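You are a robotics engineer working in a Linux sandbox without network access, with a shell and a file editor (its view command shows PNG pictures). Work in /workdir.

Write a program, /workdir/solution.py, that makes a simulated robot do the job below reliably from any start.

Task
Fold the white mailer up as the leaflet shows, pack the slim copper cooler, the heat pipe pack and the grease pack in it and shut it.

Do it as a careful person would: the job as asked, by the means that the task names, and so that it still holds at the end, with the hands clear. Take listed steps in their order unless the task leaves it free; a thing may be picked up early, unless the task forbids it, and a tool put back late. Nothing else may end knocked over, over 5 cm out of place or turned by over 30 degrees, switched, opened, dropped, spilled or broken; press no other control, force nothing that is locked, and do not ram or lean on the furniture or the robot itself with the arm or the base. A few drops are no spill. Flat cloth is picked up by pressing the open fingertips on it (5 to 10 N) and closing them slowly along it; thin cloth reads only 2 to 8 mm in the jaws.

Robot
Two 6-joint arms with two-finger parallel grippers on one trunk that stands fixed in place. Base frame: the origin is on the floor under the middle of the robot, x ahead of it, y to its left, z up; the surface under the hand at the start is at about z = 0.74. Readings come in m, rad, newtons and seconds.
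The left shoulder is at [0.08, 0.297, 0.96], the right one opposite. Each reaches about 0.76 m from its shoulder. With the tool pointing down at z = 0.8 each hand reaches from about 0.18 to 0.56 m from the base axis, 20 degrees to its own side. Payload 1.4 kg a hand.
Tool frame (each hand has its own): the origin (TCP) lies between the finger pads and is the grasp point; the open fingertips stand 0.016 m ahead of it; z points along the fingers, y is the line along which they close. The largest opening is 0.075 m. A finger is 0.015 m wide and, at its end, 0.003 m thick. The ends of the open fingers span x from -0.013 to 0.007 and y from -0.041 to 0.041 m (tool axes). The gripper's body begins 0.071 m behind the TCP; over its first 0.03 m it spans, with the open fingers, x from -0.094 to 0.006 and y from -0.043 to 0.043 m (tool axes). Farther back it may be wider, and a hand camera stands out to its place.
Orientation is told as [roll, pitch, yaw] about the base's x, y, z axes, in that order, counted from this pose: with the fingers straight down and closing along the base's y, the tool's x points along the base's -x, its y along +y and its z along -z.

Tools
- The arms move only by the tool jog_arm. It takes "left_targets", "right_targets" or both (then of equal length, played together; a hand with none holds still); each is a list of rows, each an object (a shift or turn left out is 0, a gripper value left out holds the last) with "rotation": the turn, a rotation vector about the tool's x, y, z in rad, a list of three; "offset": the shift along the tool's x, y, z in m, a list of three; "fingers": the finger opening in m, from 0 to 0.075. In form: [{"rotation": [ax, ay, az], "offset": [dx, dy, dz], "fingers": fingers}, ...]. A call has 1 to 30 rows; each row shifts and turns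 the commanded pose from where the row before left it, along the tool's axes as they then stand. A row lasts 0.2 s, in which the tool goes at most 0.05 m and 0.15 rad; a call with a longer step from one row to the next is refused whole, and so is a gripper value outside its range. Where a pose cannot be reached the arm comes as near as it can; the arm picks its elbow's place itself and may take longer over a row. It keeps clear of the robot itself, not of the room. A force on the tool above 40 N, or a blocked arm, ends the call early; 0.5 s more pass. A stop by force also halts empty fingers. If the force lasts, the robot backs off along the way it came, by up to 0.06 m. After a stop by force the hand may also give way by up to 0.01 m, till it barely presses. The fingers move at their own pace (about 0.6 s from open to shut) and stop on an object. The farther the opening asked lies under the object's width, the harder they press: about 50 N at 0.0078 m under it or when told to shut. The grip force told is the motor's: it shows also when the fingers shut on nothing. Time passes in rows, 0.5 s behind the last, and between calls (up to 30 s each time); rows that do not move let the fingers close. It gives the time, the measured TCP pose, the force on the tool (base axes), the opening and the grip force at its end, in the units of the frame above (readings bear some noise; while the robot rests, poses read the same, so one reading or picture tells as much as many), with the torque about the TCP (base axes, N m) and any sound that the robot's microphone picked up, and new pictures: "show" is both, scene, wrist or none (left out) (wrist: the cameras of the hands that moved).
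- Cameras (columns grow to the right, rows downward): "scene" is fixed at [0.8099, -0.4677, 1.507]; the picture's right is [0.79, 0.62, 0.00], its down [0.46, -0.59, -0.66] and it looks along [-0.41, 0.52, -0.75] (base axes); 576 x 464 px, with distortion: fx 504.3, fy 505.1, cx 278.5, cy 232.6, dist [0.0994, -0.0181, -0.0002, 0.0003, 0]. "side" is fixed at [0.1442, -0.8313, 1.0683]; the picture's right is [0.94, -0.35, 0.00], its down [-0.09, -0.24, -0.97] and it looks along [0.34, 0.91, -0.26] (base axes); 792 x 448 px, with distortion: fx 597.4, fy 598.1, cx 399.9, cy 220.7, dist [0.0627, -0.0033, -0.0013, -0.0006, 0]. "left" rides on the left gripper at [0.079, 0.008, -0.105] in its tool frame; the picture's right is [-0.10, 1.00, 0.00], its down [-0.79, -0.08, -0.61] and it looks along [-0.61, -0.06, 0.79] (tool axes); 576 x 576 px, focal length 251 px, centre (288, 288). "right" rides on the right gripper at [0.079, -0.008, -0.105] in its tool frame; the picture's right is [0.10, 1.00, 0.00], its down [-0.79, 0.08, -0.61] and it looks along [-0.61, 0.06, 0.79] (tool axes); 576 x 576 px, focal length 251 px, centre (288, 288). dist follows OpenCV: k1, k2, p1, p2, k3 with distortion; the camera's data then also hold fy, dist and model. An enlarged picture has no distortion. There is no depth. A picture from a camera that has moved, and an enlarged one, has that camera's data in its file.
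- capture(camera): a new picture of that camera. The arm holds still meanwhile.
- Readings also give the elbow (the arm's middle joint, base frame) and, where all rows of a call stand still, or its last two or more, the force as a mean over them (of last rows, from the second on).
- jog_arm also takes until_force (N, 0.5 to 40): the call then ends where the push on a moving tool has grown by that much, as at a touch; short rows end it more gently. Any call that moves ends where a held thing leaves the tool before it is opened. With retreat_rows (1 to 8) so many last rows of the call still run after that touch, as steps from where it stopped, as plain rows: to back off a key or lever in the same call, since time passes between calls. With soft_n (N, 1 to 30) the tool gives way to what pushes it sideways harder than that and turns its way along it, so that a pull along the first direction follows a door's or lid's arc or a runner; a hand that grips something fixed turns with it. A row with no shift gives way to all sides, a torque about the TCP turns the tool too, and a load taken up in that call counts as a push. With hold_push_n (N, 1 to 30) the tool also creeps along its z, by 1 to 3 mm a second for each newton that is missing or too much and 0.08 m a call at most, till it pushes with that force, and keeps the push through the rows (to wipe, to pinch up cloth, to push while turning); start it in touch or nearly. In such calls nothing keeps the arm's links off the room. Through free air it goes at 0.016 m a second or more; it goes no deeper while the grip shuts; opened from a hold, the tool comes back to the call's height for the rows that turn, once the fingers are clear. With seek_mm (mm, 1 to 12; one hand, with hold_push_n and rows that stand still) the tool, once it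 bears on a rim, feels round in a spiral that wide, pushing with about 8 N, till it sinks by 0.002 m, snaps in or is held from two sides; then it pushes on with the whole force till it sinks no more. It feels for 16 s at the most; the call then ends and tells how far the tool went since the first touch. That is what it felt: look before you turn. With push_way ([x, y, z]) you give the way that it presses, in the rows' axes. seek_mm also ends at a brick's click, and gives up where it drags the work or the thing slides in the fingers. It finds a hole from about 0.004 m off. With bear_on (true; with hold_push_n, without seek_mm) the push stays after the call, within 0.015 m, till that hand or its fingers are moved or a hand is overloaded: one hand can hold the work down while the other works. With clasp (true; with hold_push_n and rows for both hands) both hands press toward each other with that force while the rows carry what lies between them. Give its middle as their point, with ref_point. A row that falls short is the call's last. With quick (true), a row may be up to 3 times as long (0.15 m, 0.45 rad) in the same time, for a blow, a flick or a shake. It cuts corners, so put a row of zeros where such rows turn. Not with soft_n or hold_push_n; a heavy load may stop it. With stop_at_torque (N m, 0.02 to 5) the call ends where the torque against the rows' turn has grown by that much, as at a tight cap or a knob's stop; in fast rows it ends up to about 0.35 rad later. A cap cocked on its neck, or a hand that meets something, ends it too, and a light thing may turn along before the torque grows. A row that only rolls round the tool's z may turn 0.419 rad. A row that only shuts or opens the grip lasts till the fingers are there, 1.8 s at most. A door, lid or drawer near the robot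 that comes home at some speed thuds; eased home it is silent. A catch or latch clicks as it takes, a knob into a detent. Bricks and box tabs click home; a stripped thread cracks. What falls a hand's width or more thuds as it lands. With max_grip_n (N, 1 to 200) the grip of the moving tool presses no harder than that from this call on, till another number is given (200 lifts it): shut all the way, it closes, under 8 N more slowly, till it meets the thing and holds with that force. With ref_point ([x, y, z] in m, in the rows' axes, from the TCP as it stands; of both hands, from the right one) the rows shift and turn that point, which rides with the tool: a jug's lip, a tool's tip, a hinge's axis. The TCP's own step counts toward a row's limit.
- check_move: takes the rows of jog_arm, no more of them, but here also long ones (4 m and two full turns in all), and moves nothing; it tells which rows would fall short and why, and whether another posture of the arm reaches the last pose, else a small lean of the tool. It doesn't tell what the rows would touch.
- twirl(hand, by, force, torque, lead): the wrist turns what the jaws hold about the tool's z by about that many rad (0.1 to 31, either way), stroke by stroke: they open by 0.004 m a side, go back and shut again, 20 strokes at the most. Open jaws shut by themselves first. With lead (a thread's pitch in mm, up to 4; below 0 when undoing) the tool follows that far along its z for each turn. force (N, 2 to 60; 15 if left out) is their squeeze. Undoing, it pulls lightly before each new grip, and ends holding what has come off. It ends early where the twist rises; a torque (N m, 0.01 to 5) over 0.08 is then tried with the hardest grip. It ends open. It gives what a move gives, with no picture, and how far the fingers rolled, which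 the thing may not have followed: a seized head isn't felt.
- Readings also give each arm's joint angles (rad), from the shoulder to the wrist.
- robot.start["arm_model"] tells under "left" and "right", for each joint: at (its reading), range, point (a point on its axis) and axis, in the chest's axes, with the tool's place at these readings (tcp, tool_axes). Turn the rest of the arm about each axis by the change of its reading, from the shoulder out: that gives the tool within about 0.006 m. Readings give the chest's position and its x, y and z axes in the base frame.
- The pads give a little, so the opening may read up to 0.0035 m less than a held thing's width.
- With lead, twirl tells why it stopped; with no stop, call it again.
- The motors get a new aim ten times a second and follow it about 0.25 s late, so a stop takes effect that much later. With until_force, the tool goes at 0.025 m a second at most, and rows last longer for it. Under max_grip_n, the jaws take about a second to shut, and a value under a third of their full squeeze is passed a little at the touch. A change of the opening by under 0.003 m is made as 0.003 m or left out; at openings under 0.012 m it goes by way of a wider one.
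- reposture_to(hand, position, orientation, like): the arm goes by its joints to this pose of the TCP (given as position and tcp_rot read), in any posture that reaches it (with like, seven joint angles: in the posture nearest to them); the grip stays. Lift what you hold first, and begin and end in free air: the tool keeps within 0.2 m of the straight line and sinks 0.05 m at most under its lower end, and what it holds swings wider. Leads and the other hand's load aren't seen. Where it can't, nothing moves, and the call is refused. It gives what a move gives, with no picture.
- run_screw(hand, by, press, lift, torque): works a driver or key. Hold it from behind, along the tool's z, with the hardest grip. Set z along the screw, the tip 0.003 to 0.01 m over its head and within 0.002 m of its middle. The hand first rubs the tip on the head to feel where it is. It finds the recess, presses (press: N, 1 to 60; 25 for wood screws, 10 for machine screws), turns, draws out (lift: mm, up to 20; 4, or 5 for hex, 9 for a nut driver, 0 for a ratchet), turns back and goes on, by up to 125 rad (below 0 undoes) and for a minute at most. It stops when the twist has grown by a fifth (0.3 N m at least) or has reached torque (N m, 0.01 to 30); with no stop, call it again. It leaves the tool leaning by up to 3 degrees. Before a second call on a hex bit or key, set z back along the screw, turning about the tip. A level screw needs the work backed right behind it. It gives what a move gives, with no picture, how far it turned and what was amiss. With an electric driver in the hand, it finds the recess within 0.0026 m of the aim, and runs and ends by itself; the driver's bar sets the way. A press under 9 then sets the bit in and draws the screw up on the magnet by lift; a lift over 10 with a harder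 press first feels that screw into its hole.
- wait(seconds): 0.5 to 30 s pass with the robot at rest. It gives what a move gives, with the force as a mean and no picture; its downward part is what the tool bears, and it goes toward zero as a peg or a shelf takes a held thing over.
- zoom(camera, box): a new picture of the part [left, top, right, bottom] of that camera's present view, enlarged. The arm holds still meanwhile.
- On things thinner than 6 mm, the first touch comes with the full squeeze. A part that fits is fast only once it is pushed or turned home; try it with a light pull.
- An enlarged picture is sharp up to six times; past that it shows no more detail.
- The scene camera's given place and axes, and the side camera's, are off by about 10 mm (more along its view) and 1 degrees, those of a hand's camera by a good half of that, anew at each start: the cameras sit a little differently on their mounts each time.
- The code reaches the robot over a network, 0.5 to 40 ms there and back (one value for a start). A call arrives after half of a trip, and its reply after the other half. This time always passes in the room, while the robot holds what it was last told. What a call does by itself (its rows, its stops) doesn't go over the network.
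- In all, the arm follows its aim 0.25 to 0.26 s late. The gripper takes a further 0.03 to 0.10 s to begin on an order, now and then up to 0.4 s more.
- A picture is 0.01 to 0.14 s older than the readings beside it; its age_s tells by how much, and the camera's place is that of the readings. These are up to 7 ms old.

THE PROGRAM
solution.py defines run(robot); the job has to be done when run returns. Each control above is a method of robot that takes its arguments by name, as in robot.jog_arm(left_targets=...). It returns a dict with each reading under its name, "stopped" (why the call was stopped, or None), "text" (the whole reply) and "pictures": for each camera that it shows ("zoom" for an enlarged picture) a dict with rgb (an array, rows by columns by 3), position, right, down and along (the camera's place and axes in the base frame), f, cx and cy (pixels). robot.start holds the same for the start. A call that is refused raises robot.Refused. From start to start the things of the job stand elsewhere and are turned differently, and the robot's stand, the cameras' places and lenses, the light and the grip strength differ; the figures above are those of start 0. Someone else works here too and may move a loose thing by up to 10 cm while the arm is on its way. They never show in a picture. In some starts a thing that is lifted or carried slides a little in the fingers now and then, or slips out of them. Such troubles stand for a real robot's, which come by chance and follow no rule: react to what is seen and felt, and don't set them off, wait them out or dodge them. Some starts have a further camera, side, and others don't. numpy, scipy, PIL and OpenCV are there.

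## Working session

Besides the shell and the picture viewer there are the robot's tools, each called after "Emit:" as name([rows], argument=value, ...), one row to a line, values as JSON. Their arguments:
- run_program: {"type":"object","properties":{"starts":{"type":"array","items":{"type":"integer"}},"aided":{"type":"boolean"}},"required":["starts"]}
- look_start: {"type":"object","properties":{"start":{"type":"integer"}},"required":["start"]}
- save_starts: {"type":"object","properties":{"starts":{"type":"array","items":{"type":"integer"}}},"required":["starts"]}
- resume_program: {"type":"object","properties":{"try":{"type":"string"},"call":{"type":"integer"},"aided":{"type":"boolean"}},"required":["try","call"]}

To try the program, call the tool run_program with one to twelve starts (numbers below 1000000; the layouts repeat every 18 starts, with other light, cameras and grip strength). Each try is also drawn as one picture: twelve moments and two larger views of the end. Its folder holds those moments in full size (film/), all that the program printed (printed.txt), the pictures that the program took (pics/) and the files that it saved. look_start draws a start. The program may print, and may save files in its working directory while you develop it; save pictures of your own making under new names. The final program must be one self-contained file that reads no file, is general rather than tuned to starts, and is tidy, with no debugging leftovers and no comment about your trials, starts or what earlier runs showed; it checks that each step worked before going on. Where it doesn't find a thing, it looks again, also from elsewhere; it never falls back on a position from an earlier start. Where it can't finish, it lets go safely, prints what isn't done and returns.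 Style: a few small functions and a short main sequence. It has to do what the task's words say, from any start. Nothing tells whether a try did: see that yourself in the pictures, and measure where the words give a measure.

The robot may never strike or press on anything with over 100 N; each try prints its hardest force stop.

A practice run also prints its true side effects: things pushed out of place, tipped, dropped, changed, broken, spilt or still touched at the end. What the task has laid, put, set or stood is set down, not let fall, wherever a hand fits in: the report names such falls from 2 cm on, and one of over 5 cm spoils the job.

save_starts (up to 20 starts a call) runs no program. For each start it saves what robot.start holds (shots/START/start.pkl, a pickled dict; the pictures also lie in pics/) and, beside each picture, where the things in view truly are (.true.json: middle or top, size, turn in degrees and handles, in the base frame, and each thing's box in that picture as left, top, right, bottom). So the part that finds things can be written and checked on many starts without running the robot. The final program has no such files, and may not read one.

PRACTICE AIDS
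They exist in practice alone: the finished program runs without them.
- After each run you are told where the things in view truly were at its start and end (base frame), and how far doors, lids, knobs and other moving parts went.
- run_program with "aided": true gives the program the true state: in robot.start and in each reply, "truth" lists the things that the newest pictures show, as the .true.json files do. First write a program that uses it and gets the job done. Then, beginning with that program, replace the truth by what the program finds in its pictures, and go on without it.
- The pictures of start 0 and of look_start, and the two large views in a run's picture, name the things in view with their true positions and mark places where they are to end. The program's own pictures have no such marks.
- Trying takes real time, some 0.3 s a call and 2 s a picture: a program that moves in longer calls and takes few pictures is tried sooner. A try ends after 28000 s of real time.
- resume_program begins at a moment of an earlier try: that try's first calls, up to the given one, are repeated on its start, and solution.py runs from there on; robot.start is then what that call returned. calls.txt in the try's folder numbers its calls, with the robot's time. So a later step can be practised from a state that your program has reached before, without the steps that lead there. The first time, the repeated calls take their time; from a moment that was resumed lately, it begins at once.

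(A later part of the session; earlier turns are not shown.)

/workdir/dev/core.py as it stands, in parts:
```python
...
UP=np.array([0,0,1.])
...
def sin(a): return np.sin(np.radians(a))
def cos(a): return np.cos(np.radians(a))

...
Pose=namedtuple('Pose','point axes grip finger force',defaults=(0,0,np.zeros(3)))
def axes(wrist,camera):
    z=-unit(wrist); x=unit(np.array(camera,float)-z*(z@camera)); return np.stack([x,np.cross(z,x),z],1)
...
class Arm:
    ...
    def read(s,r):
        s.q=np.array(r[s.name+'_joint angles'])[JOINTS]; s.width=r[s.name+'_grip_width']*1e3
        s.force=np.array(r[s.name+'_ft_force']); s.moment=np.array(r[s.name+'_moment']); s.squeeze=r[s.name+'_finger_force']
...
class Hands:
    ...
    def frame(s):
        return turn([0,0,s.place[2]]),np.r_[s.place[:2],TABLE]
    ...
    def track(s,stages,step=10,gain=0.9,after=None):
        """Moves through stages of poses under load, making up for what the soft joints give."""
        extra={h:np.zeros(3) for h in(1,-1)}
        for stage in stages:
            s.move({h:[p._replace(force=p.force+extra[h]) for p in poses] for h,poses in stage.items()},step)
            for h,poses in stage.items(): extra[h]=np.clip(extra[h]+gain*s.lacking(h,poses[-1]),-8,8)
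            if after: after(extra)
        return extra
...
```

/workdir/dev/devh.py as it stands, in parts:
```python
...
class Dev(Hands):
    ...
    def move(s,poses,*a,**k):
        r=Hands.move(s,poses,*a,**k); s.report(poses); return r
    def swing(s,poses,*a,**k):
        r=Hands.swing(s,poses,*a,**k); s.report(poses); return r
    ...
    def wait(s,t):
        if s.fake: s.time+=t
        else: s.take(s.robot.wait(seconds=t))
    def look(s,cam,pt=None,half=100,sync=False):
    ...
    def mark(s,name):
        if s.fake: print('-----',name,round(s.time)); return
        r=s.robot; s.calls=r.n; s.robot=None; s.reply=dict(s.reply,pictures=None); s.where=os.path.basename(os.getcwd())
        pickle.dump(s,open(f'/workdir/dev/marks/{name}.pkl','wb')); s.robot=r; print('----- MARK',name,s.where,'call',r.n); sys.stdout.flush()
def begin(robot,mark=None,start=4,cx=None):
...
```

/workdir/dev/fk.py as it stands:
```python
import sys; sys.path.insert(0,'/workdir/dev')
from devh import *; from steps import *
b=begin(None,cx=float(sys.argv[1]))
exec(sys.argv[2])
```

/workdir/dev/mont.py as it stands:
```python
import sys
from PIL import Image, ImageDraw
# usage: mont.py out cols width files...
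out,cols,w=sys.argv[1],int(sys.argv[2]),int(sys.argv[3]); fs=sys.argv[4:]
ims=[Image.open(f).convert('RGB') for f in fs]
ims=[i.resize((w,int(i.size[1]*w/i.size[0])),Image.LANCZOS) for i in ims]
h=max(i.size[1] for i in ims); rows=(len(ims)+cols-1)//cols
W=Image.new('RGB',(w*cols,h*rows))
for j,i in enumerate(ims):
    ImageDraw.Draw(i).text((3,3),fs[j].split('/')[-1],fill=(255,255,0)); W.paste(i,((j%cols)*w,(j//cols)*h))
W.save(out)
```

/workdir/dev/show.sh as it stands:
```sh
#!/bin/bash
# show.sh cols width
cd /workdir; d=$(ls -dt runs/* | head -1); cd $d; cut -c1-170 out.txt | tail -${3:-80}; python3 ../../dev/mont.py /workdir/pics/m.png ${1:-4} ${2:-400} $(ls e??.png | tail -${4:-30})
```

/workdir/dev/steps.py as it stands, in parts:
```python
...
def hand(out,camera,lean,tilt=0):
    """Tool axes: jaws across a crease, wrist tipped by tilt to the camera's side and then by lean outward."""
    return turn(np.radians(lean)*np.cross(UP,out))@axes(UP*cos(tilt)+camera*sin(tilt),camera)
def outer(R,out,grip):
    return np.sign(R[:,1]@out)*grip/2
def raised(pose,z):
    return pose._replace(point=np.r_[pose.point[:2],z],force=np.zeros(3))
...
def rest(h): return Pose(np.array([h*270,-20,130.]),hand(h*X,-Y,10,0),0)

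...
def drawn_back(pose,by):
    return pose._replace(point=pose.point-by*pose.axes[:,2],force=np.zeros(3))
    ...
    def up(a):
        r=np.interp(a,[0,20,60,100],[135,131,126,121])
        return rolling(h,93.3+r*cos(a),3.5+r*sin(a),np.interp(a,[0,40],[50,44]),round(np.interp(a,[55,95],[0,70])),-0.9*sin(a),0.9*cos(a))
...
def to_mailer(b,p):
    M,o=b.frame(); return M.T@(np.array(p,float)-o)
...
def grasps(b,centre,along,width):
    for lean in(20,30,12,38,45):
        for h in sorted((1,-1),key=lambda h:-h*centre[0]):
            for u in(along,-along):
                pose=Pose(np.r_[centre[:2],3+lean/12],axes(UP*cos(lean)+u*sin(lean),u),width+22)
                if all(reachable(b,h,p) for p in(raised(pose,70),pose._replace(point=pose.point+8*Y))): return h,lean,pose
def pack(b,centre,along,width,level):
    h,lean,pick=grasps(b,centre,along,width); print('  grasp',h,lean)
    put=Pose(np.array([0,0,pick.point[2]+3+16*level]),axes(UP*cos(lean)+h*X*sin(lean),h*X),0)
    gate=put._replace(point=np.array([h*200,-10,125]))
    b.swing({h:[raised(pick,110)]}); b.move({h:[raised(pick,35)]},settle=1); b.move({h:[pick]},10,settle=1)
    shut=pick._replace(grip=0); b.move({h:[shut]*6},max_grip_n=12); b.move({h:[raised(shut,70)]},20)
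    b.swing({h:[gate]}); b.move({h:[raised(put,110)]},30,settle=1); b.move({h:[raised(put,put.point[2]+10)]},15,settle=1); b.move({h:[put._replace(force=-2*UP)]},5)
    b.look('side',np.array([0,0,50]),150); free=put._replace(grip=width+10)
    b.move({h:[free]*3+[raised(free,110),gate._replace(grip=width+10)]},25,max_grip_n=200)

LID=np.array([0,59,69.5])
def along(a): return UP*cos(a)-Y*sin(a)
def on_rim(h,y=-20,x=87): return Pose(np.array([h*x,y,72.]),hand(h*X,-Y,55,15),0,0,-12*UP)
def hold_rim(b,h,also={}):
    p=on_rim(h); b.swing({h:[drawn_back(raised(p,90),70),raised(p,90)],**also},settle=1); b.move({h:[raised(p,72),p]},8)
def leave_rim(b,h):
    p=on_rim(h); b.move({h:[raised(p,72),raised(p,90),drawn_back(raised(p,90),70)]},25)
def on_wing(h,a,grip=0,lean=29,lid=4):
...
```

View /workdir/pics/m.png

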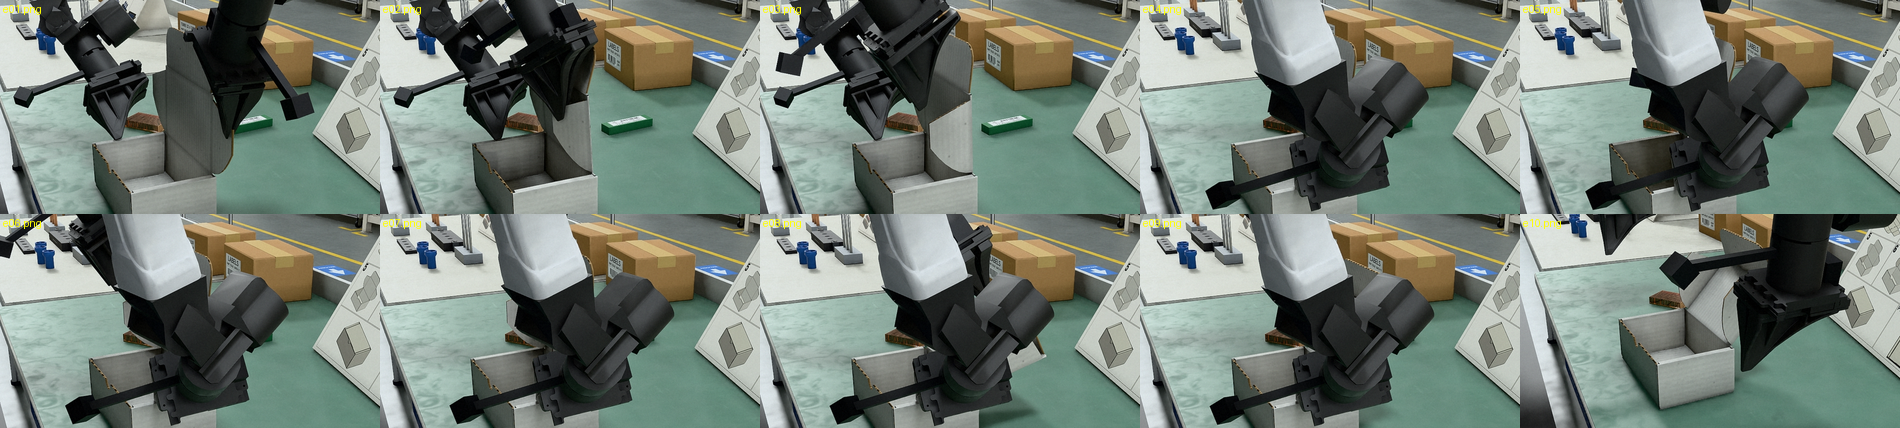

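```bash
cd /workdir/dev; python3 - <<'E'
s=open('steps.py').read()
a=s.index('def pack('); e=s.index('LID=np')
s=s[:a]+'''def pack(b,centre,along,width,level):
    h,lean,pick=grasps(b,centre,along,width); print('  grasp',h,lean)
    put=Pose(np.array([0,0,pick.point[2]+3+16*level]),axes(UP*cos(lean)+h*X*sin(lean),h*X),0)
    gate=put._replace(point=np.array([h*200,-10,125]))
    b.swing({h:[raised(pick,110)],-h:[rest(-h)]}); b.move({h:[raised(pick,35)]},settle=1); b.move({h:[pick]},10,settle=1)
    shut=pick._replace(grip=0); b.move({h:[shut]*6},max_grip_n=12); b.move({h:[raised(shut,70)]},20)
    b.swing({h:[gate]}); b.move({h:[raised(put,110)]},30)
    b.track([{h:[raised(put,z)]} for z in(100,put.point[2]+25,put.point[2]+8)]+[{h:[raised(put,put.point[2]-4)]}],12)
    b.look('side',np.array([0,0,50]),150); free=put._replace(grip=width+10)
    b.move({h:[free]*3+[raised(free,110),gate._replace(grip=width+10)]},25,max_grip_n=200)

'''+s[e:]+'''def hook(h,lid,flap,gap=0,push=0,r=38):
    n=along(lid+flap+90); R=hand(-Y,h*X,np.interp(lid,[-42,20,60],[25,40,48]),25)
    return Pose(LID+h*35*X+109.5*along(lid)+r*along(lid+flap)-(2.5+gap)*n,R,75,-outer(R,-Y,75),push*along(lid+180+np.interp(flap,[58,90],[-32,0])))
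def on_lid(h,a,gap=0,press=0):
    return Pose(LID+h*40*X+80*along(a)-(2+gap)*along(a+90),hand(h*X,-Y,35,10),0,0,press*along(a+90))
def shut(b,h=-1,lid=-42,flap=58):
    V=LID+30*UP; start=hook(h,lid,flap,14); up=drawn_back(start,45)
    b.swing({h:[up._replace(point=up.point+[h*120,-30,20]),up]},settle=1); b.move({h:[start]},12); b.look('side',V,150)
    stops=[(lid,flap,0),(-20,80,1.5),(10,95,3),(35,108,4),(50,114,4.2),(60,114,4.2),(70,113,4.2)]
    stages=[{h:[hook(h,l,f,0,p) for l,f,p in np.linspace(u,v,4)[1:]]} for u,v in zip(stops,stops[1:])]
    for st,(l,f,_) in zip(stages,stops[1:]):
        if b.fake: b.angle['lid'],b.angle['flap']=l,f; b.move(st)
    extra=b.track(stages,10,after=lambda e:(print('   extra',e[h]),b.look('side',V,150))); b.mark('hk')
    b.swing({-h:[drawn_back(on_lid(-h,70,20),70),on_lid(-h,70,20)]},settle=1); b.move({-h:[on_lid(-h,70,0,1.5)]},8); b.look('side',V,150)
    away=drawn_back(hook(h,70,104),50); b.move({h:[hook(h,70,104),away,away._replace(point=away.point+[h*120,0,40])]},15); b.look('side',V,150)
    b.angle['lid'],b.angle['flap']=90,90
    b.move({-h:[on_lid(-h,a,0,3) for a in(75,80,85,90)]+[on_lid(-h,92,0,9)]},6); b.look('side',V,150); b.wait(4)
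    b.move({-h:[on_lid(-h,90),on_lid(-h,90,30),on_lid(-h,90,90)]},10); b.look('side',V,150); b.swing({1:[rest(1)],-1:[rest(-1)]}); b.wait(5); b.look('side',V,150)
'''
open('steps.py','w').write(s)
E
cat > ../solution.py <<'E'
import sys; sys.path.insert(0,'/workdir/dev')
from devh import *; from steps import *
def run(robot):
    b=begin(robot,'cf'); I=pickle.load(open('/workdir/dev/items.pkl','rb'))[4]
    for k,n in enumerate(('slim copper cooler','heat pipe pack','grease pack')):
        t=I[n]; pack(b,to_mailer(b,np.array(t['centre'])*1e3),b.frame()[0].T@[cos(t['yaw']),sin(t['yaw']),0],t['size'][1]*1e3,k)
    b.swing({1:[rest(1)],-1:[rest(-1)]}); b.look('side',np.array([0,0,50]),170,True); b.mark('pk'); shut(b)
E
for c in 355 385; do python3 fk.py $c "
exec(open('pre2.txt').read()); b.angle['wing',1]=b.angle['wing',-1]=88; b.angle['lid']=-42; b.angle['flap']=58
b.swing({1:[rest(1)],-1:[rest(-1)]}); shut(b)
" | cut -c1-130 | grep -v "^. .-*[23]7"; done
```

```text
L [-54. 120. 229.] q [34, 9, 103, 30, 83, -58] 
L [-35. 138. 192.] q [35, 16, 103, 23, 83, -57] 
L [-35.  65. 194.] q [45, 2, 122, 13, 92, -51] Fl:-1(f+1 t0)
L [-35.   3. 170.] q [57, -5, 140, -1, 104, -46] Fl:-1(f+1 t0)
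L [-35. -29. 130.] q [66, 0, 152, -20, 113, -42] Fl:-1(f+1 t0)
L [-35. -38. 104.] q [69, 9, 156, -34, 118, -42] Fl:-1(f+1 t0) BEAM:-58(rail)
L [-35. -42.  87.] q [71, 17, 158, -44, 120, -42] Fl:-1(f+1 t0) BEAM:-78(rail)
L [-35. -44.  69.] q [71, 23, 158, -50, 121, -42] Fl:-1(f+1 t0) BEAM:-80(rail)
L [-35.  65. 194.] q [45, 2, 122, 13, 92, -51] 
   extra [ 0. -0. -0.]
L [-35.   3. 170.] q [57, -5, 140, -1, 104, -46] 
   extra [ 0. -0. -0.]
L [-35. -29. 130.] q [66, 0, 152, -20, 113, -42] 
   extra [ 0. -0. -0.]
L [-35. -38. 104.] q [69, 9, 156, -34, 118, -42] L:-1(f+1 t4) Fl:-1(f+1 t4) BEAM:-58(rail)
   extra [ 0. -0. -0.]
L [-35. -42.  87.] q [71, 17, 158, -44, 120, -42] Fl:-1(f+1 t0) BEAM:-78(rail)
   extra [ 0. -0. -0.]
L [-35. -44.  69.] q [71, 23, 158, -50, 121, -42] Fl:-1(f+1 t0) BEAM:-80(rail)
   extra [ 0. -0. -0.]
----- hk 32
R [ 40.  -9. 118.] q [30, 15, 121, 12, 67, 41] 
R [ 40. -15.  99.] q [31, 16, 125, 7, 67, 42] L:-1(f-1 t0)
   UNREACHABLE -1 [-176.  -84.  140.] 47.8 [ 66. -68. 172.  18. 116. -46.]
L [-176.  -84.  140.] q [66, -68, 172, 18, 116, -46] 
R [ 40. -21.  69.] q [32, 20, 128, -1, 67, 42] L:0(f-1 t12)
R [ 40. -21. 162.] q [31, 8, 119, 22, 67, 42] 
L [-54. 120. 229.] q [32, 14, 96, 32, 81, -60] 
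L [-35. 138. 192.] q [33, 21, 96, 25, 82, -59] 
L [-35.  65. 194.] q [41, 6, 117, 14, 89, -54] Fl:-1(f+1 t0)
L [-35.   3. 170.] q [52, -1, 137, -3, 100, -49] Fl:-1(f+1 t0)
L [-35. -29. 130.] q [59, 3, 149, -22, 109, -47] Fl:-1(f+1 t0)
L [-35. -38. 104.] q [62, 11, 154, -36, 113, -47] Fl:-1(f+1 t0) BEAM:-33(motor)
L [-35. -42.  87.] q [64, 19, 155, -46, 115, -47] Fl:-1(f+1 t0) BEAM:-54(motor)
L [-35. -44.  69.] q [64, 25, 156, -52, 116, -47] Fl:-1(f+1 t0) BEAM:-56(motor)
L [-35.  65. 194.] q [41, 6, 117, 14, 89, -54] 
   extra [ 0. -0. -0.]
L [-35.   3. 170.] q [52, -1, 137, -3, 100, -49] 
   extra [ 0. -0. -0.]
L [-35. -29. 130.] q [59, 3, 149, -22, 109, -47] 
   extra [ 0. -0. -0.]
L [-35. -38. 104.] q [62, 11, 154, -36, 113, -47] L:-1(f+1 t4) Fl:-1(f+1 t4) BEAM:-33(motor)
   extra [ 0. -0. -0.]
L [-35. -42.  87.] q [64, 19, 155, -46, 115, -47] Fl:-1(f+1 t0) BEAM:-54(motor)
   extra [ 0. -0. -0.]
L [-35. -44.  69.] q [64, 25, 156, -52, 116, -47] Fl:-1(f+1 t0) BEAM:-56(motor)
   extra [ 0. -0. -0.]
----- hk 32
R [ 40.  -9. 118.] q [28, 20, 114, 15, 66, 39] 
R [ 40. -15.  99.] q [28, 21, 118, 10, 66, 39] L:-1(f-1 t0)
   UNREACHABLE -1 [-176.  -84.  140.] 53.0 [ 49. -56. 172.   3. 104. -57.]
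L [-176.  -84.  140.] q [49, -56, 172, 3, 104, -57] 
R [ 40. -21.  69.] q [29, 25, 121, 3, 66, 40] L:0(f-1 t12)
R [ 40. -21. 162.] q [29, 13, 112, 24, 66, 40] 
```

```bash
cd /workdir/dev; python3 - <<'E'
s=open('steps.py').read()
s=s.replace("R=hand(-Y,h*X,np.interp(lid,[-42,20,60],[25,40,48]),25)","R=hand(-Y,h*X,28,25); grip=round(np.interp(lid,[20,60],[60,12]))")
s=s.replace("n,R,75,-outer(R,-Y,75),push*","n,R,grip,-outer(R,-Y,grip),push*")
open('steps.py','w').write(s)
E
for c in 355 ; do python3 fk.py $c "
exec(open('pre2.txt').read()); b.angle['wing',1]=b.angle['wing',-1]=88; b.angle['lid']=-42; b.angle['flap']=58
b.swing({1:[rest(1)],-1:[rest(-1)]}); shut(b)
" | cut -c1-130 | grep -v "^. .-*[23]7" | uniq | head -8; done
```

```text
L [-54. 119. 228.] q [35, 8, 105, 27, 84, -58] 
L [-35. 138. 192.] q [35, 15, 105, 20, 85, -58] Fl:7(f+1 t24)
L [-35.  65. 194.] q [43, 3, 119, 17, 89, -52] Fl:-1(f+1 t0)
L [-35.   3. 170.] q [52, -4, 131, 12, 95, -44] Fl:-1(f+1 t0)
L [-35. -29. 130.] q [56, -2, 139, 3, 97, -41] Fl:-1(f+1 t0)
L [-35. -38. 104.] q [56, 1, 142, -3, 97, -41] Fl:-1(f+1 t0)
L [-35. -42.  87.] q [56, 4, 143, -8, 97, -41] Fl:-1(f+1 t0)
L [-35. -44.  69.] q [56, 7, 145, -13, 97, -41] F:-1(f-1 t4) L:6(f+1 t44) Fl:-1(f+1 t4)
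```

Emit:
resume_program(try="059_start4", call=497, aided=true)

```text
start 4: the program ran to its end; ended at 574 s after 136 calls; force stops 0; side effects: none; picture: runs/060_start4/film.png
truly, at the start (base frame, m): white mailer middle [0.359, 0.013, 0.741], turned -90.0 degrees; slim copper cooler middle [0.464, 0.322, 0.748], turned 128.0 degrees; white mailer inside top [0.363, 0.013, 0.743], turned -90.0 degrees; heat pipe pack middle [0.448, -0.297, 0.748], turned -32.0 degrees; grease pack middle [0.633, 0.233, 0.748], turned -173.0 degrees; white mailer right outer wall middle [0.358, -0.115, 0.741], turned to -0.0 degrees (shut 90.0, open 0.0); white mailer right front ear middle [0.269, -0.101, 0.741], turned to -0.0 degrees (shut 90.0, open 0.0); white mailer right wall top middle [0.358, -0.152, 0.741], turned to 0.0 degrees (shut 90.0, open 0.0); white mailer right inner wall middle [0.358, -0.189, 0.741], turned to 0.0 degrees (shut 90.0, open 0.0); white mailer right back ear middle [0.448, -0.103, 0.741], turned to 0.0 degrees (shut 90.0, open 0.0); white mailer front wall middle [0.269, 0.014, 0.741], turned to 0.0 degrees (shut 90.0, open 0.0); white mailer back wall middle [0.45, 0.012, 0.741], turned to -0.0 degrees (shut 90.0, open 0.0); white mailer right lid wing middle [0.538, -0.096, 0.741], turned to 0.0 degrees (shut 90.0, open 0.0); white mailer left front ear middle [0.271, 0.129, 0.741], turned to -0.0 degrees (shut 90.0, open 0.0); white mailer lid middle [0.539, 0.011, 0.741], turned to -0.0 degrees (shut 90.0, open 0.0); white mailer left outer wall middle [0.361, 0.14, 0.741], turned to -0.0 degrees (shut 90.0, open 0.0)
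truly, at the end (base frame, m): white mailer middle [0.408, 0.032, 0.741], turned -83.0 degrees; slim copper cooler middle [0.408, 0.027, 0.751], turned 97.0 degrees; white mailer inside top [0.412, 0.032, 0.743], turned -83.0 degrees; heat pipe pack middle [0.403, 0.034, 0.767], turned 99.0 degrees; grease pack middle [0.41, -0.002, 0.789], turned 96.0 degrees; white mailer left lid wing middle [0.42, 0.117, 0.859], turned to 86.3 degrees (shut 90.0, open 0.0); white mailer left wall top middle [0.397, 0.121, 0.81], turned to 90.1 degrees (shut 90.0, open 0.0); white mailer left outer wall middle [0.397, 0.124, 0.776], turned to 89.6 degrees (shut 90.0, open 0.0); white mailer left inner wall middle [0.398, 0.117, 0.776], turned to 89.3 degrees (shut 90.0, open 0.0); white mailer left back ear middle [0.428, 0.125, 0.774], turned to 89.5 degrees (shut 90.0, open 0.0); white mailer right wall top middle [0.419, -0.058, 0.81], turned to 89.3 degrees (shut 90.0, open 0.0); white mailer right lid wing middle [0.44, -0.048, 0.859], turned to 87.5 degrees (shut 90.0, open 0.0); white mailer right front ear middle [0.388, -0.062, 0.774], turned to 89.5 degrees (shut 90.0, open 0.0); white mailer right outer wall middle [0.419, -0.061, 0.776], turned to 89.6 degrees (shut 90.0, open 0.0); white mailer right inner wall middle [0.418, -0.054, 0.776], turned to 90.1 degrees (shut 90.0, open 0.0); white mailer right back ear middle [0.45, -0.054, 0.774], turned to 89.5 degrees (shut 90.0, open 0.0)
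truly, parts that move: white mailer right outer wall turns from 90 (shut) to 0 (open) degrees: -0 at the start, -0 to 90.4 on the way, 89.6 at the end; white mailer right front ear turns from 90 (shut) to 0 (open) degrees: -0 at the start, -0 to 89.5 on the way, 89.5 at the end; white mailer right wall top turns from 90 (shut) to 0 (open) degrees: 0 at the start, 0 to 90.4 on the way, 89.3 at the end; white mailer right inner wall turns from 90 (shut) to 0 (open) degrees: 0 at the start, 0 to 93.5 on the way, 90.1 at the end; white mailer right back ear turns from 90 (shut) to 0 (open) degrees: 0 at the start, 0 to 90.1 on the way, 89.5 at the end; white mailer front wall turns from 90 (shut) to 0 (open) degrees: 0 at the start, 0 to 89.5 on the way, 89.5 at the end; white mailer back wall turns from 90 (shut) to 0 (open) degrees: -0 at the start, -0 to 90.7 on the way, 89.7 at the end; white mailer right lid wing turns from 90 (shut) to 0 (open) degrees: 0 at the start, 0 to 150 on the way, 87.5 at the end
```

```bash
cd /workdir; dev/show.sh 6 320 62 18
```

```text
R [311.  65.  70.] e [-0.8 -4.2 -5. ] F [ 1.  0. -5.] w 35.5/11 t 480
R [200 -10 125] e [-0.  -2.5 -3.4] F [-0.  8. -1.] w 35.5/11 t 485
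R [  0.   0. 110.] e [ 0.  -2.  -2.4] F [ 7. -8. -2.] w 35.5/11 t 487
R [  0.   0. 100.] e [ 1.1 -1.4 -2.4] F [-0.  1.  4.] w 35.5/11 t 488
R [ 0.  0. 49.] e [-0.5 -1.  -0.2] F [-1. -0.  3.] w 35.5/11 t 490
R [ 0.  0. 32.] e [ 0.1 -1.4  0. ] F [-1.  0.  2.] w 35.5/11 t 491
R [ 0.  0. 20.] e [ 0.8 -1.3  1.7] F [-1.  1.  5.] w 35.5/11 t 492
  >> e02  | ([0.366, 0.01, 0.741], -87.0, 0)
R [200 -10 125] e [ 2.  -0.7  0.9] F [-3.  7. -0.] w 45.6/0 t 496
  grasp -1 20
L [-209.  277.  110.] e [-0.8 -0.5  1.7] F [-2. -6.  1.] w 49.8/0 t 500
R [270. -20. 130.] e [-0.   0.2 -0.2] F [-1. -6. -0.] w 0.0/29 t 500
L [-209.  277.   35.] e [ -0.9  -2.3 -13. ] F [ 3. 16. -1.] w 49.8/0 t 502
L [-209.  277.    5.] e [ 3.  -1.2  2.5] F [1. 1. 4.] w 49.8/1 t 504
L [-209.  277.    5.] e [ 2.6 -2.7 -1.6] F [-1. -2.  3.] w 19.9/0 t 506
L [-209.  277.   70.] e [ 2.8 -3.   1.3] F [-1. -4. -3.] w 15.6/10 t 508
L [-200  -10  125] e [-1.2 -2.6 -1.3] F [ 1.  7. -0.] w 15.6/9 t 512
L [  0.   0. 110.] e [-2.1 -5.4 -2.4] F [-6. -5. -0.] w 15.6/10 t 514
L [  0.   0. 100.] e [-0.4 -3.7 -0.8] F [-0.  0.  4.] w 15.6/9 t 515
L [ 0.  0. 65.] e [-2.8 -2.6  0.1] F [ 0. -0.  4.] w 15.6/10 t 516
L [ 0.  0. 48.] e [-2.4 -1.6  0.1] F [-1. -1.  4.] w 15.6/10 t 517
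L [ 0.  0. 36.] e [-1.8 -1.4  1.7] F [0. 0. 4.] w 15.6/10 t 518
  >> e03  | ([0.366, 0.009, 0.741], -87.0, 0)
L [-200  -10  125] e [-1.3 -2.1  0.2] F [3. 7. 0.] w 37.6/0 t 522
R [270. -20. 130.] e [1.  1.3 0.5] F [-1. -5. -0.] w 0.0/30 t 526
L [-270.  -20.  130.] e [-1.4 -4.3 -0.4] F [ 1. -7. -1.] w 0.0/45 t 526
  >> e04  | ([0.366, 0.009, 0.741], -87.0, 0)
----- MARK pk 060_start4 call 587
L [-54. 119. 228.] e [0.1 1.4 2. ] F [-5. -6. -2.] w 60.4/0 t 532
L [-35. 138. 192.] e [-5.7 -2.2 -0.6] F [-6. -5. -1.] w 60.4/0 t 533
  >> e05 Fl=58 | ([0.366, 0.009, 0.741], -87.0, 0)
L [-35.  65. 194.] e [-2.7  1.5  1.6] F [4. 7. 2.] w 60.6/1 t 536
   extra [ 0.5 -0.1 -0.3]
  >> e06 B=90 Fl=68 L=-20 | ([0.366, 0.009, 0.741], -87.0, 0)
L [-35.   3. 170.] e [-4.3 -0.1 -0.2] F [3. 5. 4.] w 60.6/0 t 538
   extra [ 1.3  0.2 -0.6]
  >> e07 Fl=96 L=10 | ([0.366, 0.009, 0.741], -87.0, 0)
L [-35. -29. 130.] e [-5.4 -0.4 -3.7] F [-2.  0.  7.] w 41.6/0 t 541
   extra [ 2.   0.2 -0.3]
  >> e08 Fl=98 L=41 w-=88 | ([0.377, 0.007, 0.741], -92.0, 0)
L [-35. -38. 104.] e [-3.   3.5  1.3] F [-1.  0.  6.] w 23.6/0 t 542
   extra [ 2.5 -0.4 -0.5]
  >> e09 L=48 | ([0.384, 0.005, 0.741], -94.0, 0)
L [-35. -42.  87.] e [-0.5  4.3  3.8] F [-1. -2.  6.] w 12.3/0 t 544
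   extra [ 2.8 -0.9 -1. ]
  >> e10 Fl=103 | ([0.384, 0.005, 0.741], -94.0, 0)
L [-35. -44.  69.] e [2.6 2.2 3.5] F [-1.  1.  5.] w 12.3/0 t 545
   extra [ 2.6 -1.2 -1.4]
  >> e11 Fl=60 L=14 w-=86 | ([0.384, 0.005, 0.741], -94.0, 0)
----- MARK hk 060_start4 call 612
R [ 40.  -9. 118.] e [-0.8 -0.1 -0.1] F [-1.  6.  1.] w 0.0/29 t 548
R [ 40. -15.  99.] e [ 0.1 -5.9 -1.7] F [ 2. -1.  6.] w 0.0/29 t 550
  >> e12 L=30 | ([0.4, 0.029, 0.741], -87.0, 0)
L [-176.  -72.  149.] e [-1.3  0.2  3.1] F [5. 2. 2.] w 12.3/0 t 554
  >> e13  | ([0.4, 0.029, 0.741], -87.0, 0)
R [ 40. -21.  69.] e [ 20.9 -24.1 -32.5] F [-0.  0.  3.] w 0.0/29 t 556
  >> e14 L=15 | ([0.407, 0.031, 0.741], -83.0, 0)
R [ 40. -21. 162.] e [ 0.7 -1.6 -1.7] F [-0.  0. -5.] w 0.0/30 t 564
  >> e15 Fl=58 L=10 | ([0.408, 0.032, 0.741], -83.0, 0)
R [270. -20. 130.] e [ 1.8 -0.1 -1.3] F [-1. -7. -2.] w 0.0/29 t 568
L [-270.  -20.  130.] e [-2.9 -2.8 -2.2] F [-0. -7. -2.] w 0.0/41 t 568
  >> e16  | ([0.408, 0.032, 0.741], -83.0, 0)
```

View /workdir/pics/m.png

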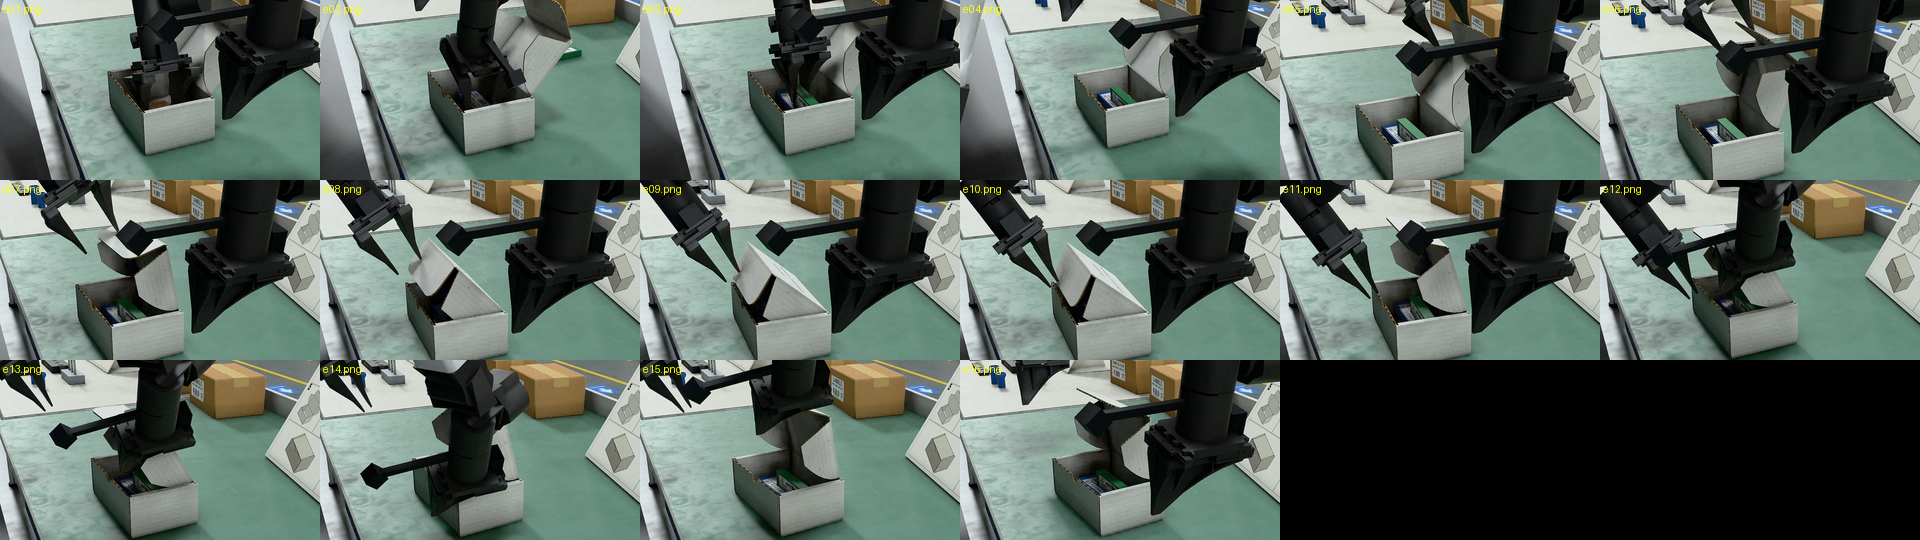

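```bash
cd /workdir/dev; python3 - <<'E'
s=open('steps.py').read()
s=s.replace("def on_rim(h,y=-20,x=87): return Pose(np.array([h*x,y,72.]),hand(h*X,-Y,55,15),0,0,-12*UP)","def on_rim(h,y=-20,x=86.5): return Pose(np.array([h*x,y,75.]),hand(-Y,h*X,8,62),0,0,-12*UP)")
s=s.replace("b.move({h:[raised(p,72),p]},8)","b.move({h:[raised(p,75),p]},8)").replace("[raised(p,72),raised(p,90),","[raised(p,75),raised(p,90),")
s=s.replace("    b.swing({h:[up._replace(point=up.point+[h*120,-30,20]),up]},settle=1); b.move({h:[start]},12)","    hold_rim(b,-h,{h:[up._replace(point=up.point+[h*120,-30,20]),up]}); b.move({h:[start]},12)")
s=s.replace("    b.swing({-h:[drawn_back(on_lid(-h,70,20),70),on_lid(-h,70,20)]},settle=1); b.move({-h:[on_lid(-h,70,0,1.5)]},8)","    b.move({-h:[raised(on_rim(-h),75),raised(on_rim(-h),112),on_lid(-h,68,16)]},25); b.look('side',V,150); b.move({-h:[on_lid(-h,70,0,1.5)]},8)")
s=s.replace("-(2+gap)*along(a+90),hand(h*X,-Y,35,10)","-(5+gap)*along(a+90),hand(-Y,h*X,8,50)")
s=s.replace("b.move({h:[raised(pick,35)]},settle=1); b.move({h:[pick]},10,settle=1)","b.look(h); b.move({h:[raised(pick,35)]}); b.look(h); b.move({h:[pick]},10,settle=1); b.look(h)")
s=s.replace("b.move({h:[shut]*6},max_grip_n=12);","b.move({h:[shut]*6},max_grip_n=12); b.look(h);")
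open('steps.py','w').write(s)
E
grep -n "def hand" -A3 steps.py | head -5; for c in 355 ; do python3 fk.py $c "
exec(open('pre2.txt').read()); b.angle['wing',1]=b.angle['wing',-1]=88; b.angle['lid']=-42; b.angle['flap']=58
b.swing({1:[rest(1)],-1:[rest(-1)]}); shut(b)
" | cut -c1-130 | grep -v "^. .-*[23]7" | grep -v extra; done | awk '!s[$0]++'
```

```text
3:def hand(out,camera,lean,tilt=0):
4-    """Tool axes: jaws across a crease, wrist tipped by tilt to the camera's side and then by lean outward."""
5-    return turn(np.radians(lean)*np.cross(UP,out))@axes(UP*cos(tilt)+camera*sin(tilt),camera)
6-def outer(R,out,grip):
R [ 86. -20.  90.] q [20, 11, 147, -20, 37, -53] 
L [-54. 119. 228.] q [35, 8, 105, 27, 84, -58] 
R [ 86. -20.  75.] q [20, 15, 148, -25, 37, -53] fe+:6(f+1 t0) o+:0(f+1 t4) t+:7(f+1 t12) i+:1(f+1 t0)
L [-35. 138. 192.] q [35, 15, 105, 20, 85, -58] Fl:7(f+1 t24)
L [-35.  65. 194.] q [43, 3, 119, 17, 89, -52] Fl:-1(f+1 t0)
L [-35.   3. 170.] q [52, -4, 131, 12, 95, -44] Fl:-1(f+1 t0)
L [-35. -29. 130.] q [56, -2, 139, 3, 97, -41] Fl:-1(f+1 t0)
L [-35. -38. 104.] q [56, 1, 142, -3, 97, -41] Fl:-1(f+1 t0)
L [-35. -42.  87.] q [56, 4, 143, -8, 97, -41] Fl:-1(f+1 t0)
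L [-35. -44.  69.] q [56, 7, 145, -13, 97, -41] F:-1(f-1 t4) L:6(f+1 t44) Fl:-1(f+1 t4)
L [-35.  65. 194.] q [43, 3, 119, 17, 89, -52] 
L [-35.   3. 170.] q [52, -4, 131, 12, 95, -44] 
L [-35. -29. 130.] q [56, -2, 139, 3, 97, -41] 
L [-35. -38. 104.] q [56, 1, 142, -3, 97, -41] L:-1(f+1 t8) Fl:-0(f+1 t12)
L [-35. -42.  87.] q [56, 4, 143, -8, 97, -41] L:1(f+1 t28) Fl:-1(f+1 t0)
----- hk 33
R [ 40.  -7. 119.] q [33, 8, 132, -2, 54, -46] 
R [ 40. -14. 102.] q [34, 10, 135, -7, 54, -45] L:-1(f+1 t0) ARM:38
L [-176.  -72.  149.] q [33, -40, 155, 25, 83, -60] 
R [ 40. -21.  72.] q [35, 15, 139, -16, 55, -45] L:0(f+1 t12)
R [ 40. -21. 164.] q [34, 0, 129, 9, 55, -45] 
```

```bash
cd /workdir/dev; python3 - <<'E'
s=open('steps.py').read()
s=s.replace("def on_rim(h,y=-20,x=86.5): return Pose(np.array([h*x,y,75.]),hand(-Y,h*X,8,62),0,0,-12*UP)","def on_rim(h,y=-20,x=87.5): return Pose(np.array([h*x,y,72.]),hand(h*X,-Y,55,15),0,0,-12*UP)")
s=s.replace("raised(p,75)","raised(p,72)").replace("raised(on_rim(-h),75)","raised(on_rim(-h),72)")
s=s.replace("-(5+gap)*along(a+90),hand(-Y,h*X,8,50)","-(2+gap)*along(a+90),hand(h*X,-Y,48,15)")
open('steps.py','w').write(s)
E
for c in 355 ; do python3 fk.py $c "
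exec(open('pre2.txt').read()); b.angle['wing',1]=b.angle['wing',-1]=88; b.angle['lid']=-42; b.angle['flap']=58
b.swing({1:[rest(1)],-1:[rest(-1)]}); shut(b)
" | cut -c1-130 | grep -v "^. .-*[23]7" | grep -v extra; done | awk '!s[$0]++' | grep "^R"
```

```text
R [ 88. -20.  90.] q [16, 17, 146, -27, 47, 42] 
R [ 88. -20.  72.] q [16, 22, 147, -32, 47, 42] fe+:5(f-1 t0) o+:0(f-1 t4) t+:5(f-1 t12) i+:-0(f-1 t0)
R [ 40.  -8. 116.] q [27, 13, 136, -12, 59, 47] 
R [ 40. -15.  99.] q [27, 15, 138, -18, 59, 48] L:-1(f+1 t4)
R [ 40. -21.  69.] q [28, 21, 141, -27, 60, 48] L:-1(f-1 t12)
R [ 40. -21. 162.] q [28, 3, 134, -1, 59, 48] 
```

Emit:
resume_program(try="059_start4", call=497, aided=true)

```text
start 4: the program ran to its end; ended at 576 s after 143 calls; force stops 0; side effects: none; picture: runs/061_start4/film.png
truly, at the start (base frame, m): white mailer middle [0.359, 0.013, 0.741], turned -90.0 degrees; slim copper cooler middle [0.464, 0.322, 0.748], turned 128.0 degrees; white mailer inside top [0.363, 0.013, 0.743], turned -90.0 degrees; heat pipe pack middle [0.448, -0.297, 0.748], turned -32.0 degrees; grease pack middle [0.633, 0.233, 0.748], turned -173.0 degrees; white mailer right outer wall middle [0.358, -0.115, 0.741], turned to -0.0 degrees (shut 90.0, open 0.0); white mailer right front ear middle [0.269, -0.101, 0.741], turned to -0.0 degrees (shut 90.0, open 0.0); white mailer right wall top middle [0.358, -0.152, 0.741], turned to 0.0 degrees (shut 90.0, open 0.0); white mailer right inner wall middle [0.358, -0.189, 0.741], turned to 0.0 degrees (shut 90.0, open 0.0); white mailer right back ear middle [0.448, -0.103, 0.741], turned to 0.0 degrees (shut 90.0, open 0.0); white mailer front wall middle [0.269, 0.014, 0.741],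 turned to 0.0 degrees (shut 90.0, open 0.0); white mailer back wall middle [0.45, 0.012, 0.741], turned to -0.0 degrees (shut 90.0, open 0.0); white mailer right lid wing middle [0.538, -0.096, 0.741], turned to 0.0 degrees (shut 90.0, open 0.0); white mailer left front ear middle [0.271, 0.129, 0.741], turned to -0.0 degrees (shut 90.0, open 0.0); white mailer lid middle [0.539, 0.011, 0.741], turned to -0.0 degrees (shut 90.0, open 0.0); white mailer left outer wall middle [0.361, 0.14, 0.741], turned to -0.0 degrees (shut 90.0, open 0.0)
truly, at the end (base frame, m): white mailer middle [0.367, 0.008, 0.741], turned -85.0 degrees; slim copper cooler middle [0.368, 0.006, 0.751], turned 95.0 degrees; white mailer inside top [0.371, 0.008, 0.743], turned -85.0 degrees; heat pipe pack middle [0.367, 0.011, 0.767], turned 94.0 degrees; grease pack middle [0.371, -0.025, 0.783], turned 97.0 degrees; white mailer right lid wing middle [0.406, -0.087, 0.862], turned to 50.9 degrees (shut 90.0, open 0.0); white mailer left lid wing middle [0.386, 0.094, 0.861], turned to 86.2 degrees (shut 90.0, open 0.0); white mailer right wall top middle [0.374, -0.082, 0.81], turned to 89.1 degrees (shut 90.0, open 0.0); white mailer left wall top middle [0.359, 0.098, 0.81], turned to 90.1 degrees (shut 90.0, open 0.0); white mailer right outer wall middle [0.374, -0.085, 0.776], turned to 89.6 degrees (shut 90.0, open 0.0); white mailer left outer wall middle [0.359, 0.101, 0.776], turned to 89.6 degrees (shut 90.0, open 0.0); white mailer right front ear middle [0.342, -0.084, 0.774], turned to 89.5 degrees (shut 90.0, open 0.0); white mailer left inner wall middle [0.36, 0.094, 0.776], turned to 89.3 degrees (shut 90.0, open 0.0); white mailer left back ear middle [0.391, 0.1, 0.774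], turned to 89.5 degrees (shut 90.0, open 0.0); white mailer tuck flap middle [0.384, 0.009, 0.93], turned to 61.6 degrees (shut 90.0, open 0.0); white mailer lid middle [0.418, 0.012, 0.864], turned to 6.4 degrees (shut 90.0, open 0.0)
truly, parts that move: white mailer right outer wall turns from 90 (shut) to 0 (open) degrees: -0 at the start, -0 to 90.4 on the way, 89.6 at the end; white mailer right front ear turns from 90 (shut) to 0 (open) degrees: -0 at the start, -0 to 90 on the way, 89.5 at the end; white mailer right wall top turns from 90 (shut) to 0 (open) degrees: 0 at the start, 0 to 90.1 on the way, 89.1 at the end; white mailer right inner wall turns from 90 (shut) to 0 (open) degrees: 0 at the start, 0 to 90.1 on the way, 90.1 at the end; white mailer right back ear turns from 90 (shut) to 0 (open) degrees: 0 at the start, 0 to 89.5 on the way, 89.5 at the end; white mailer front wall turns from 90 (shut) to 0 (open) degrees: 0 at the start, 0 to 89.5 on the way, 89.4 at the end; white mailer back wall turns from 90 (shut) to 0 (open) degrees: -0 at the start, -0 to 90.8 on the way, 90.1 at the end; white mailer right lid wing turns from 90 (shut) to 0 (open) degrees: 0 at the start, 0 to 124.8 on the way, 50.9 at the end
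```

```bash
cd /workdir; dev/show.sh 6 320 62 18
```

```text
  >> e10  | ([0.366, 0.011, 0.741], -88.0, 0)
R [200 -10 125] e [ 2.2 -0.7 -2.5] F [-2.  7. -1.] w 45.4/0 t 496
  grasp -1 20
L [-209.  277.  110.] e [1.9 1.  5.4] F [-2. -9.  1.] w 49.8/0 t 500
R [270. -20. 130.] e [ 0.5 -1.  -0.7] F [-1. -8. -2.] w 0.0/30 t 500
  >> e11 Fl=58 | ([0.366, 0.011, 0.741], -88.0, 0)
L [-209.  277.   35.] e [ -1.  -11.9 -10. ] F [ 1. 11.  4.] w 49.8/0 t 502
  >> e12  | ([0.366, 0.011, 0.741], -88.0, 0)
L [-209.  277.    5.] e [ 2.  -1.7 -1.8] F [1. 2. 4.] w 49.6/0 t 504
  >> e13  | ([0.366, 0.011, 0.741], -88.0, 0)
L [-209.  277.    5.] e [ 2.  -0.2 -2. ] F [ -3. -15.   1.] w 27.4/16 t 506
  >> e14  | ([0.366, 0.011, 0.741], -88.0, 0)
L [-209.  277.   70.] e [  1.3  -5.2 -10. ] F [-1. -0. -4.] w 27.2/15 t 508
L [-200  -10  125] e [-2.1  1.2  0.7] F [1. 6. 1.] w 27.2/15 t 512
L [  0.   0. 110.] e [-3.6 -6.1 -2.7] F [-7. -6. -2.] w 27.2/15 t 514
L [  0.   0. 100.] e [-1.  -3.8 -0.2] F [-1. -0.  4.] w 27.2/15 t 515
L [ 0.  0. 65.] e [-4.  -3.6 -0.5] F [-1. -0.  4.] w 27.2/15 t 516
L [ 0.  0. 48.] e [-3.7 -1.8 -0.2] F [0. 0. 4.] w 27.2/16 t 517
L [ 0.  0. 36.] e [-1.  -0.8  1.4] F [-2.  0.  4.] w 27.2/16 t 518
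  >> e15  | ([0.367, 0.008, 0.741], -87.0, 0)
L [-200  -10  125] e [-2.5 -3.4 -1.4] F [3. 6. 0.] w 38.2/0 t 522
R [270. -20. 130.] e [1.6 0.7 0.1] F [-1. -5. -1.] w 0.0/30 t 526
L [-270.  -20.  130.] e [-2.5 -3.  -0.8] F [ 1. -8. -1.] w 0.0/43 t 526
  >> e16  | ([0.367, 0.008, 0.741], -87.0, 0)
----- MARK pk 061_start4 call 593
R [ 88. -20.  90.] e [-0.8 -0.4 -0. ] F [-1.  5. -2.] w 0.0/30 t 532
L [-54. 119. 228.] e [0.1 0.3 1.8] F [-4. -4. -2.] w 60.0/0 t 532
R [ 88. -20.  72.] e [-1.7 -5.4 -4.5] F [ 2. -0. 16.] w 0.0/30 t 534
L [-35. 138. 192.] e [-3.5 -1.9 -0. ] F [-6. -4. -1.] w 60.0/0 t 535
  >> e17  | ([0.367, 0.008, 0.741], -87.0, 0)
L [-35.  65. 194.] e [-2.6  1.2  1.7] F [4. 7. 1.] w 60.0/1 t 538
   extra [ 0.5  0.  -0.3]
  >> e18 B=90 Fl=68 L=-20 | ([0.367, 0.008, 0.741], -87.0, 0)
L [-35.   3. 170.] e [-3.6  1.1  0.3] F [4. 5. 4.] w 60.0/0 t 540
   extra [ 1.1 -0.  -0.5]
  >> e19 Fl=97 L=9 | ([0.367, 0.008, 0.741], -87.0, 0)
L [-35. -29. 130.] e [-6.3 -4.5 -6.2] F [-2. -1.  8.] w 42.0/0 t 543
   extra [ 2.   0.8 -0.3]
  >> e20 Fl=116 L=38 w+=90 w-=88 | ([0.367, 0.008, 0.741], -87.0, 0)
L [-35. -38. 104.] e [-1.2  3.3  0.1] F [0. 0. 5.] w 23.9/0 t 544
   extra [2. 0. 0.]
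  >> e21 Fl=66 L=6 w+=87 w-=86 | ([0.367, 0.008, 0.741], -87.0, 0)
L [-35. -42.  87.] e [2.1 5.1 3.9] F [ 1. -1.  4.] w 12.0/0 t 546
   extra [ 1.8 -0.9 -0.1]
  >> e22 Fl=65 | ([0.367, 0.008, 0.741], -87.0, 0)
L [-35. -44.  69.] e [1.6 4.1 4.8] F [-0.  0.  4.] w 12.0/0 t 547
   extra [ 1.8 -1.4 -0.7]
  >> e23  | ([0.367, 0.008, 0.741], -87.0, 0)
----- MARK hk 061_start4 call 620
R [ 40.  -8. 116.] e [-1.8 -1.5  0.7] F [ 4. -6.  1.] w 0.0/30 t 550
  >> e24 L=-2 w+=125 | ([0.367, 0.008, 0.741], -87.0, 0)
R [ 40. -15.  99.] e [ 3.3 -7.7 -9.8] F [2. 1. 4.] w 0.0/29 t 551
  >> e25 w+=111 | ([0.367, 0.008, 0.741], -87.0, 0)
L [-176.  -72.  149.] e [-0.7  0.4  4.2] F [5. 2. 2.] w 12.0/0 t 555
  >> e26  | ([0.365, 0.008, 0.741], -86.0, 0)
R [ 40. -21.  69.] e [  9.6 -15.2 -20.8] F [ 2. -0. 12.] w 0.0/29 t 558
  >> e27 w+=90 | ([0.365, 0.008, 0.741], -86.0, 0)
R [ 40. -21. 162.] e [ 0.9 -1.1 -2.3] F [-0. -1. -5.] w 0.0/30 t 566
  >> e28 Fl=62 L=-3 w+=87 | ([0.366, 0.009, 0.741], -86.0, 0)
R [270. -20. 130.] e [ 1.6 -0.7 -0.6] F [-1. -7. -1.] w 0.0/29 t 570
L [-270.  -20.  130.] e [-1.3 -2.4 -2.5] F [ 1. -7. -1.] w 0.0/44 t 570
  >> e29 L=6 w+=51 | ([0.367, 0.008, 0.741], -85.0, 0)
```

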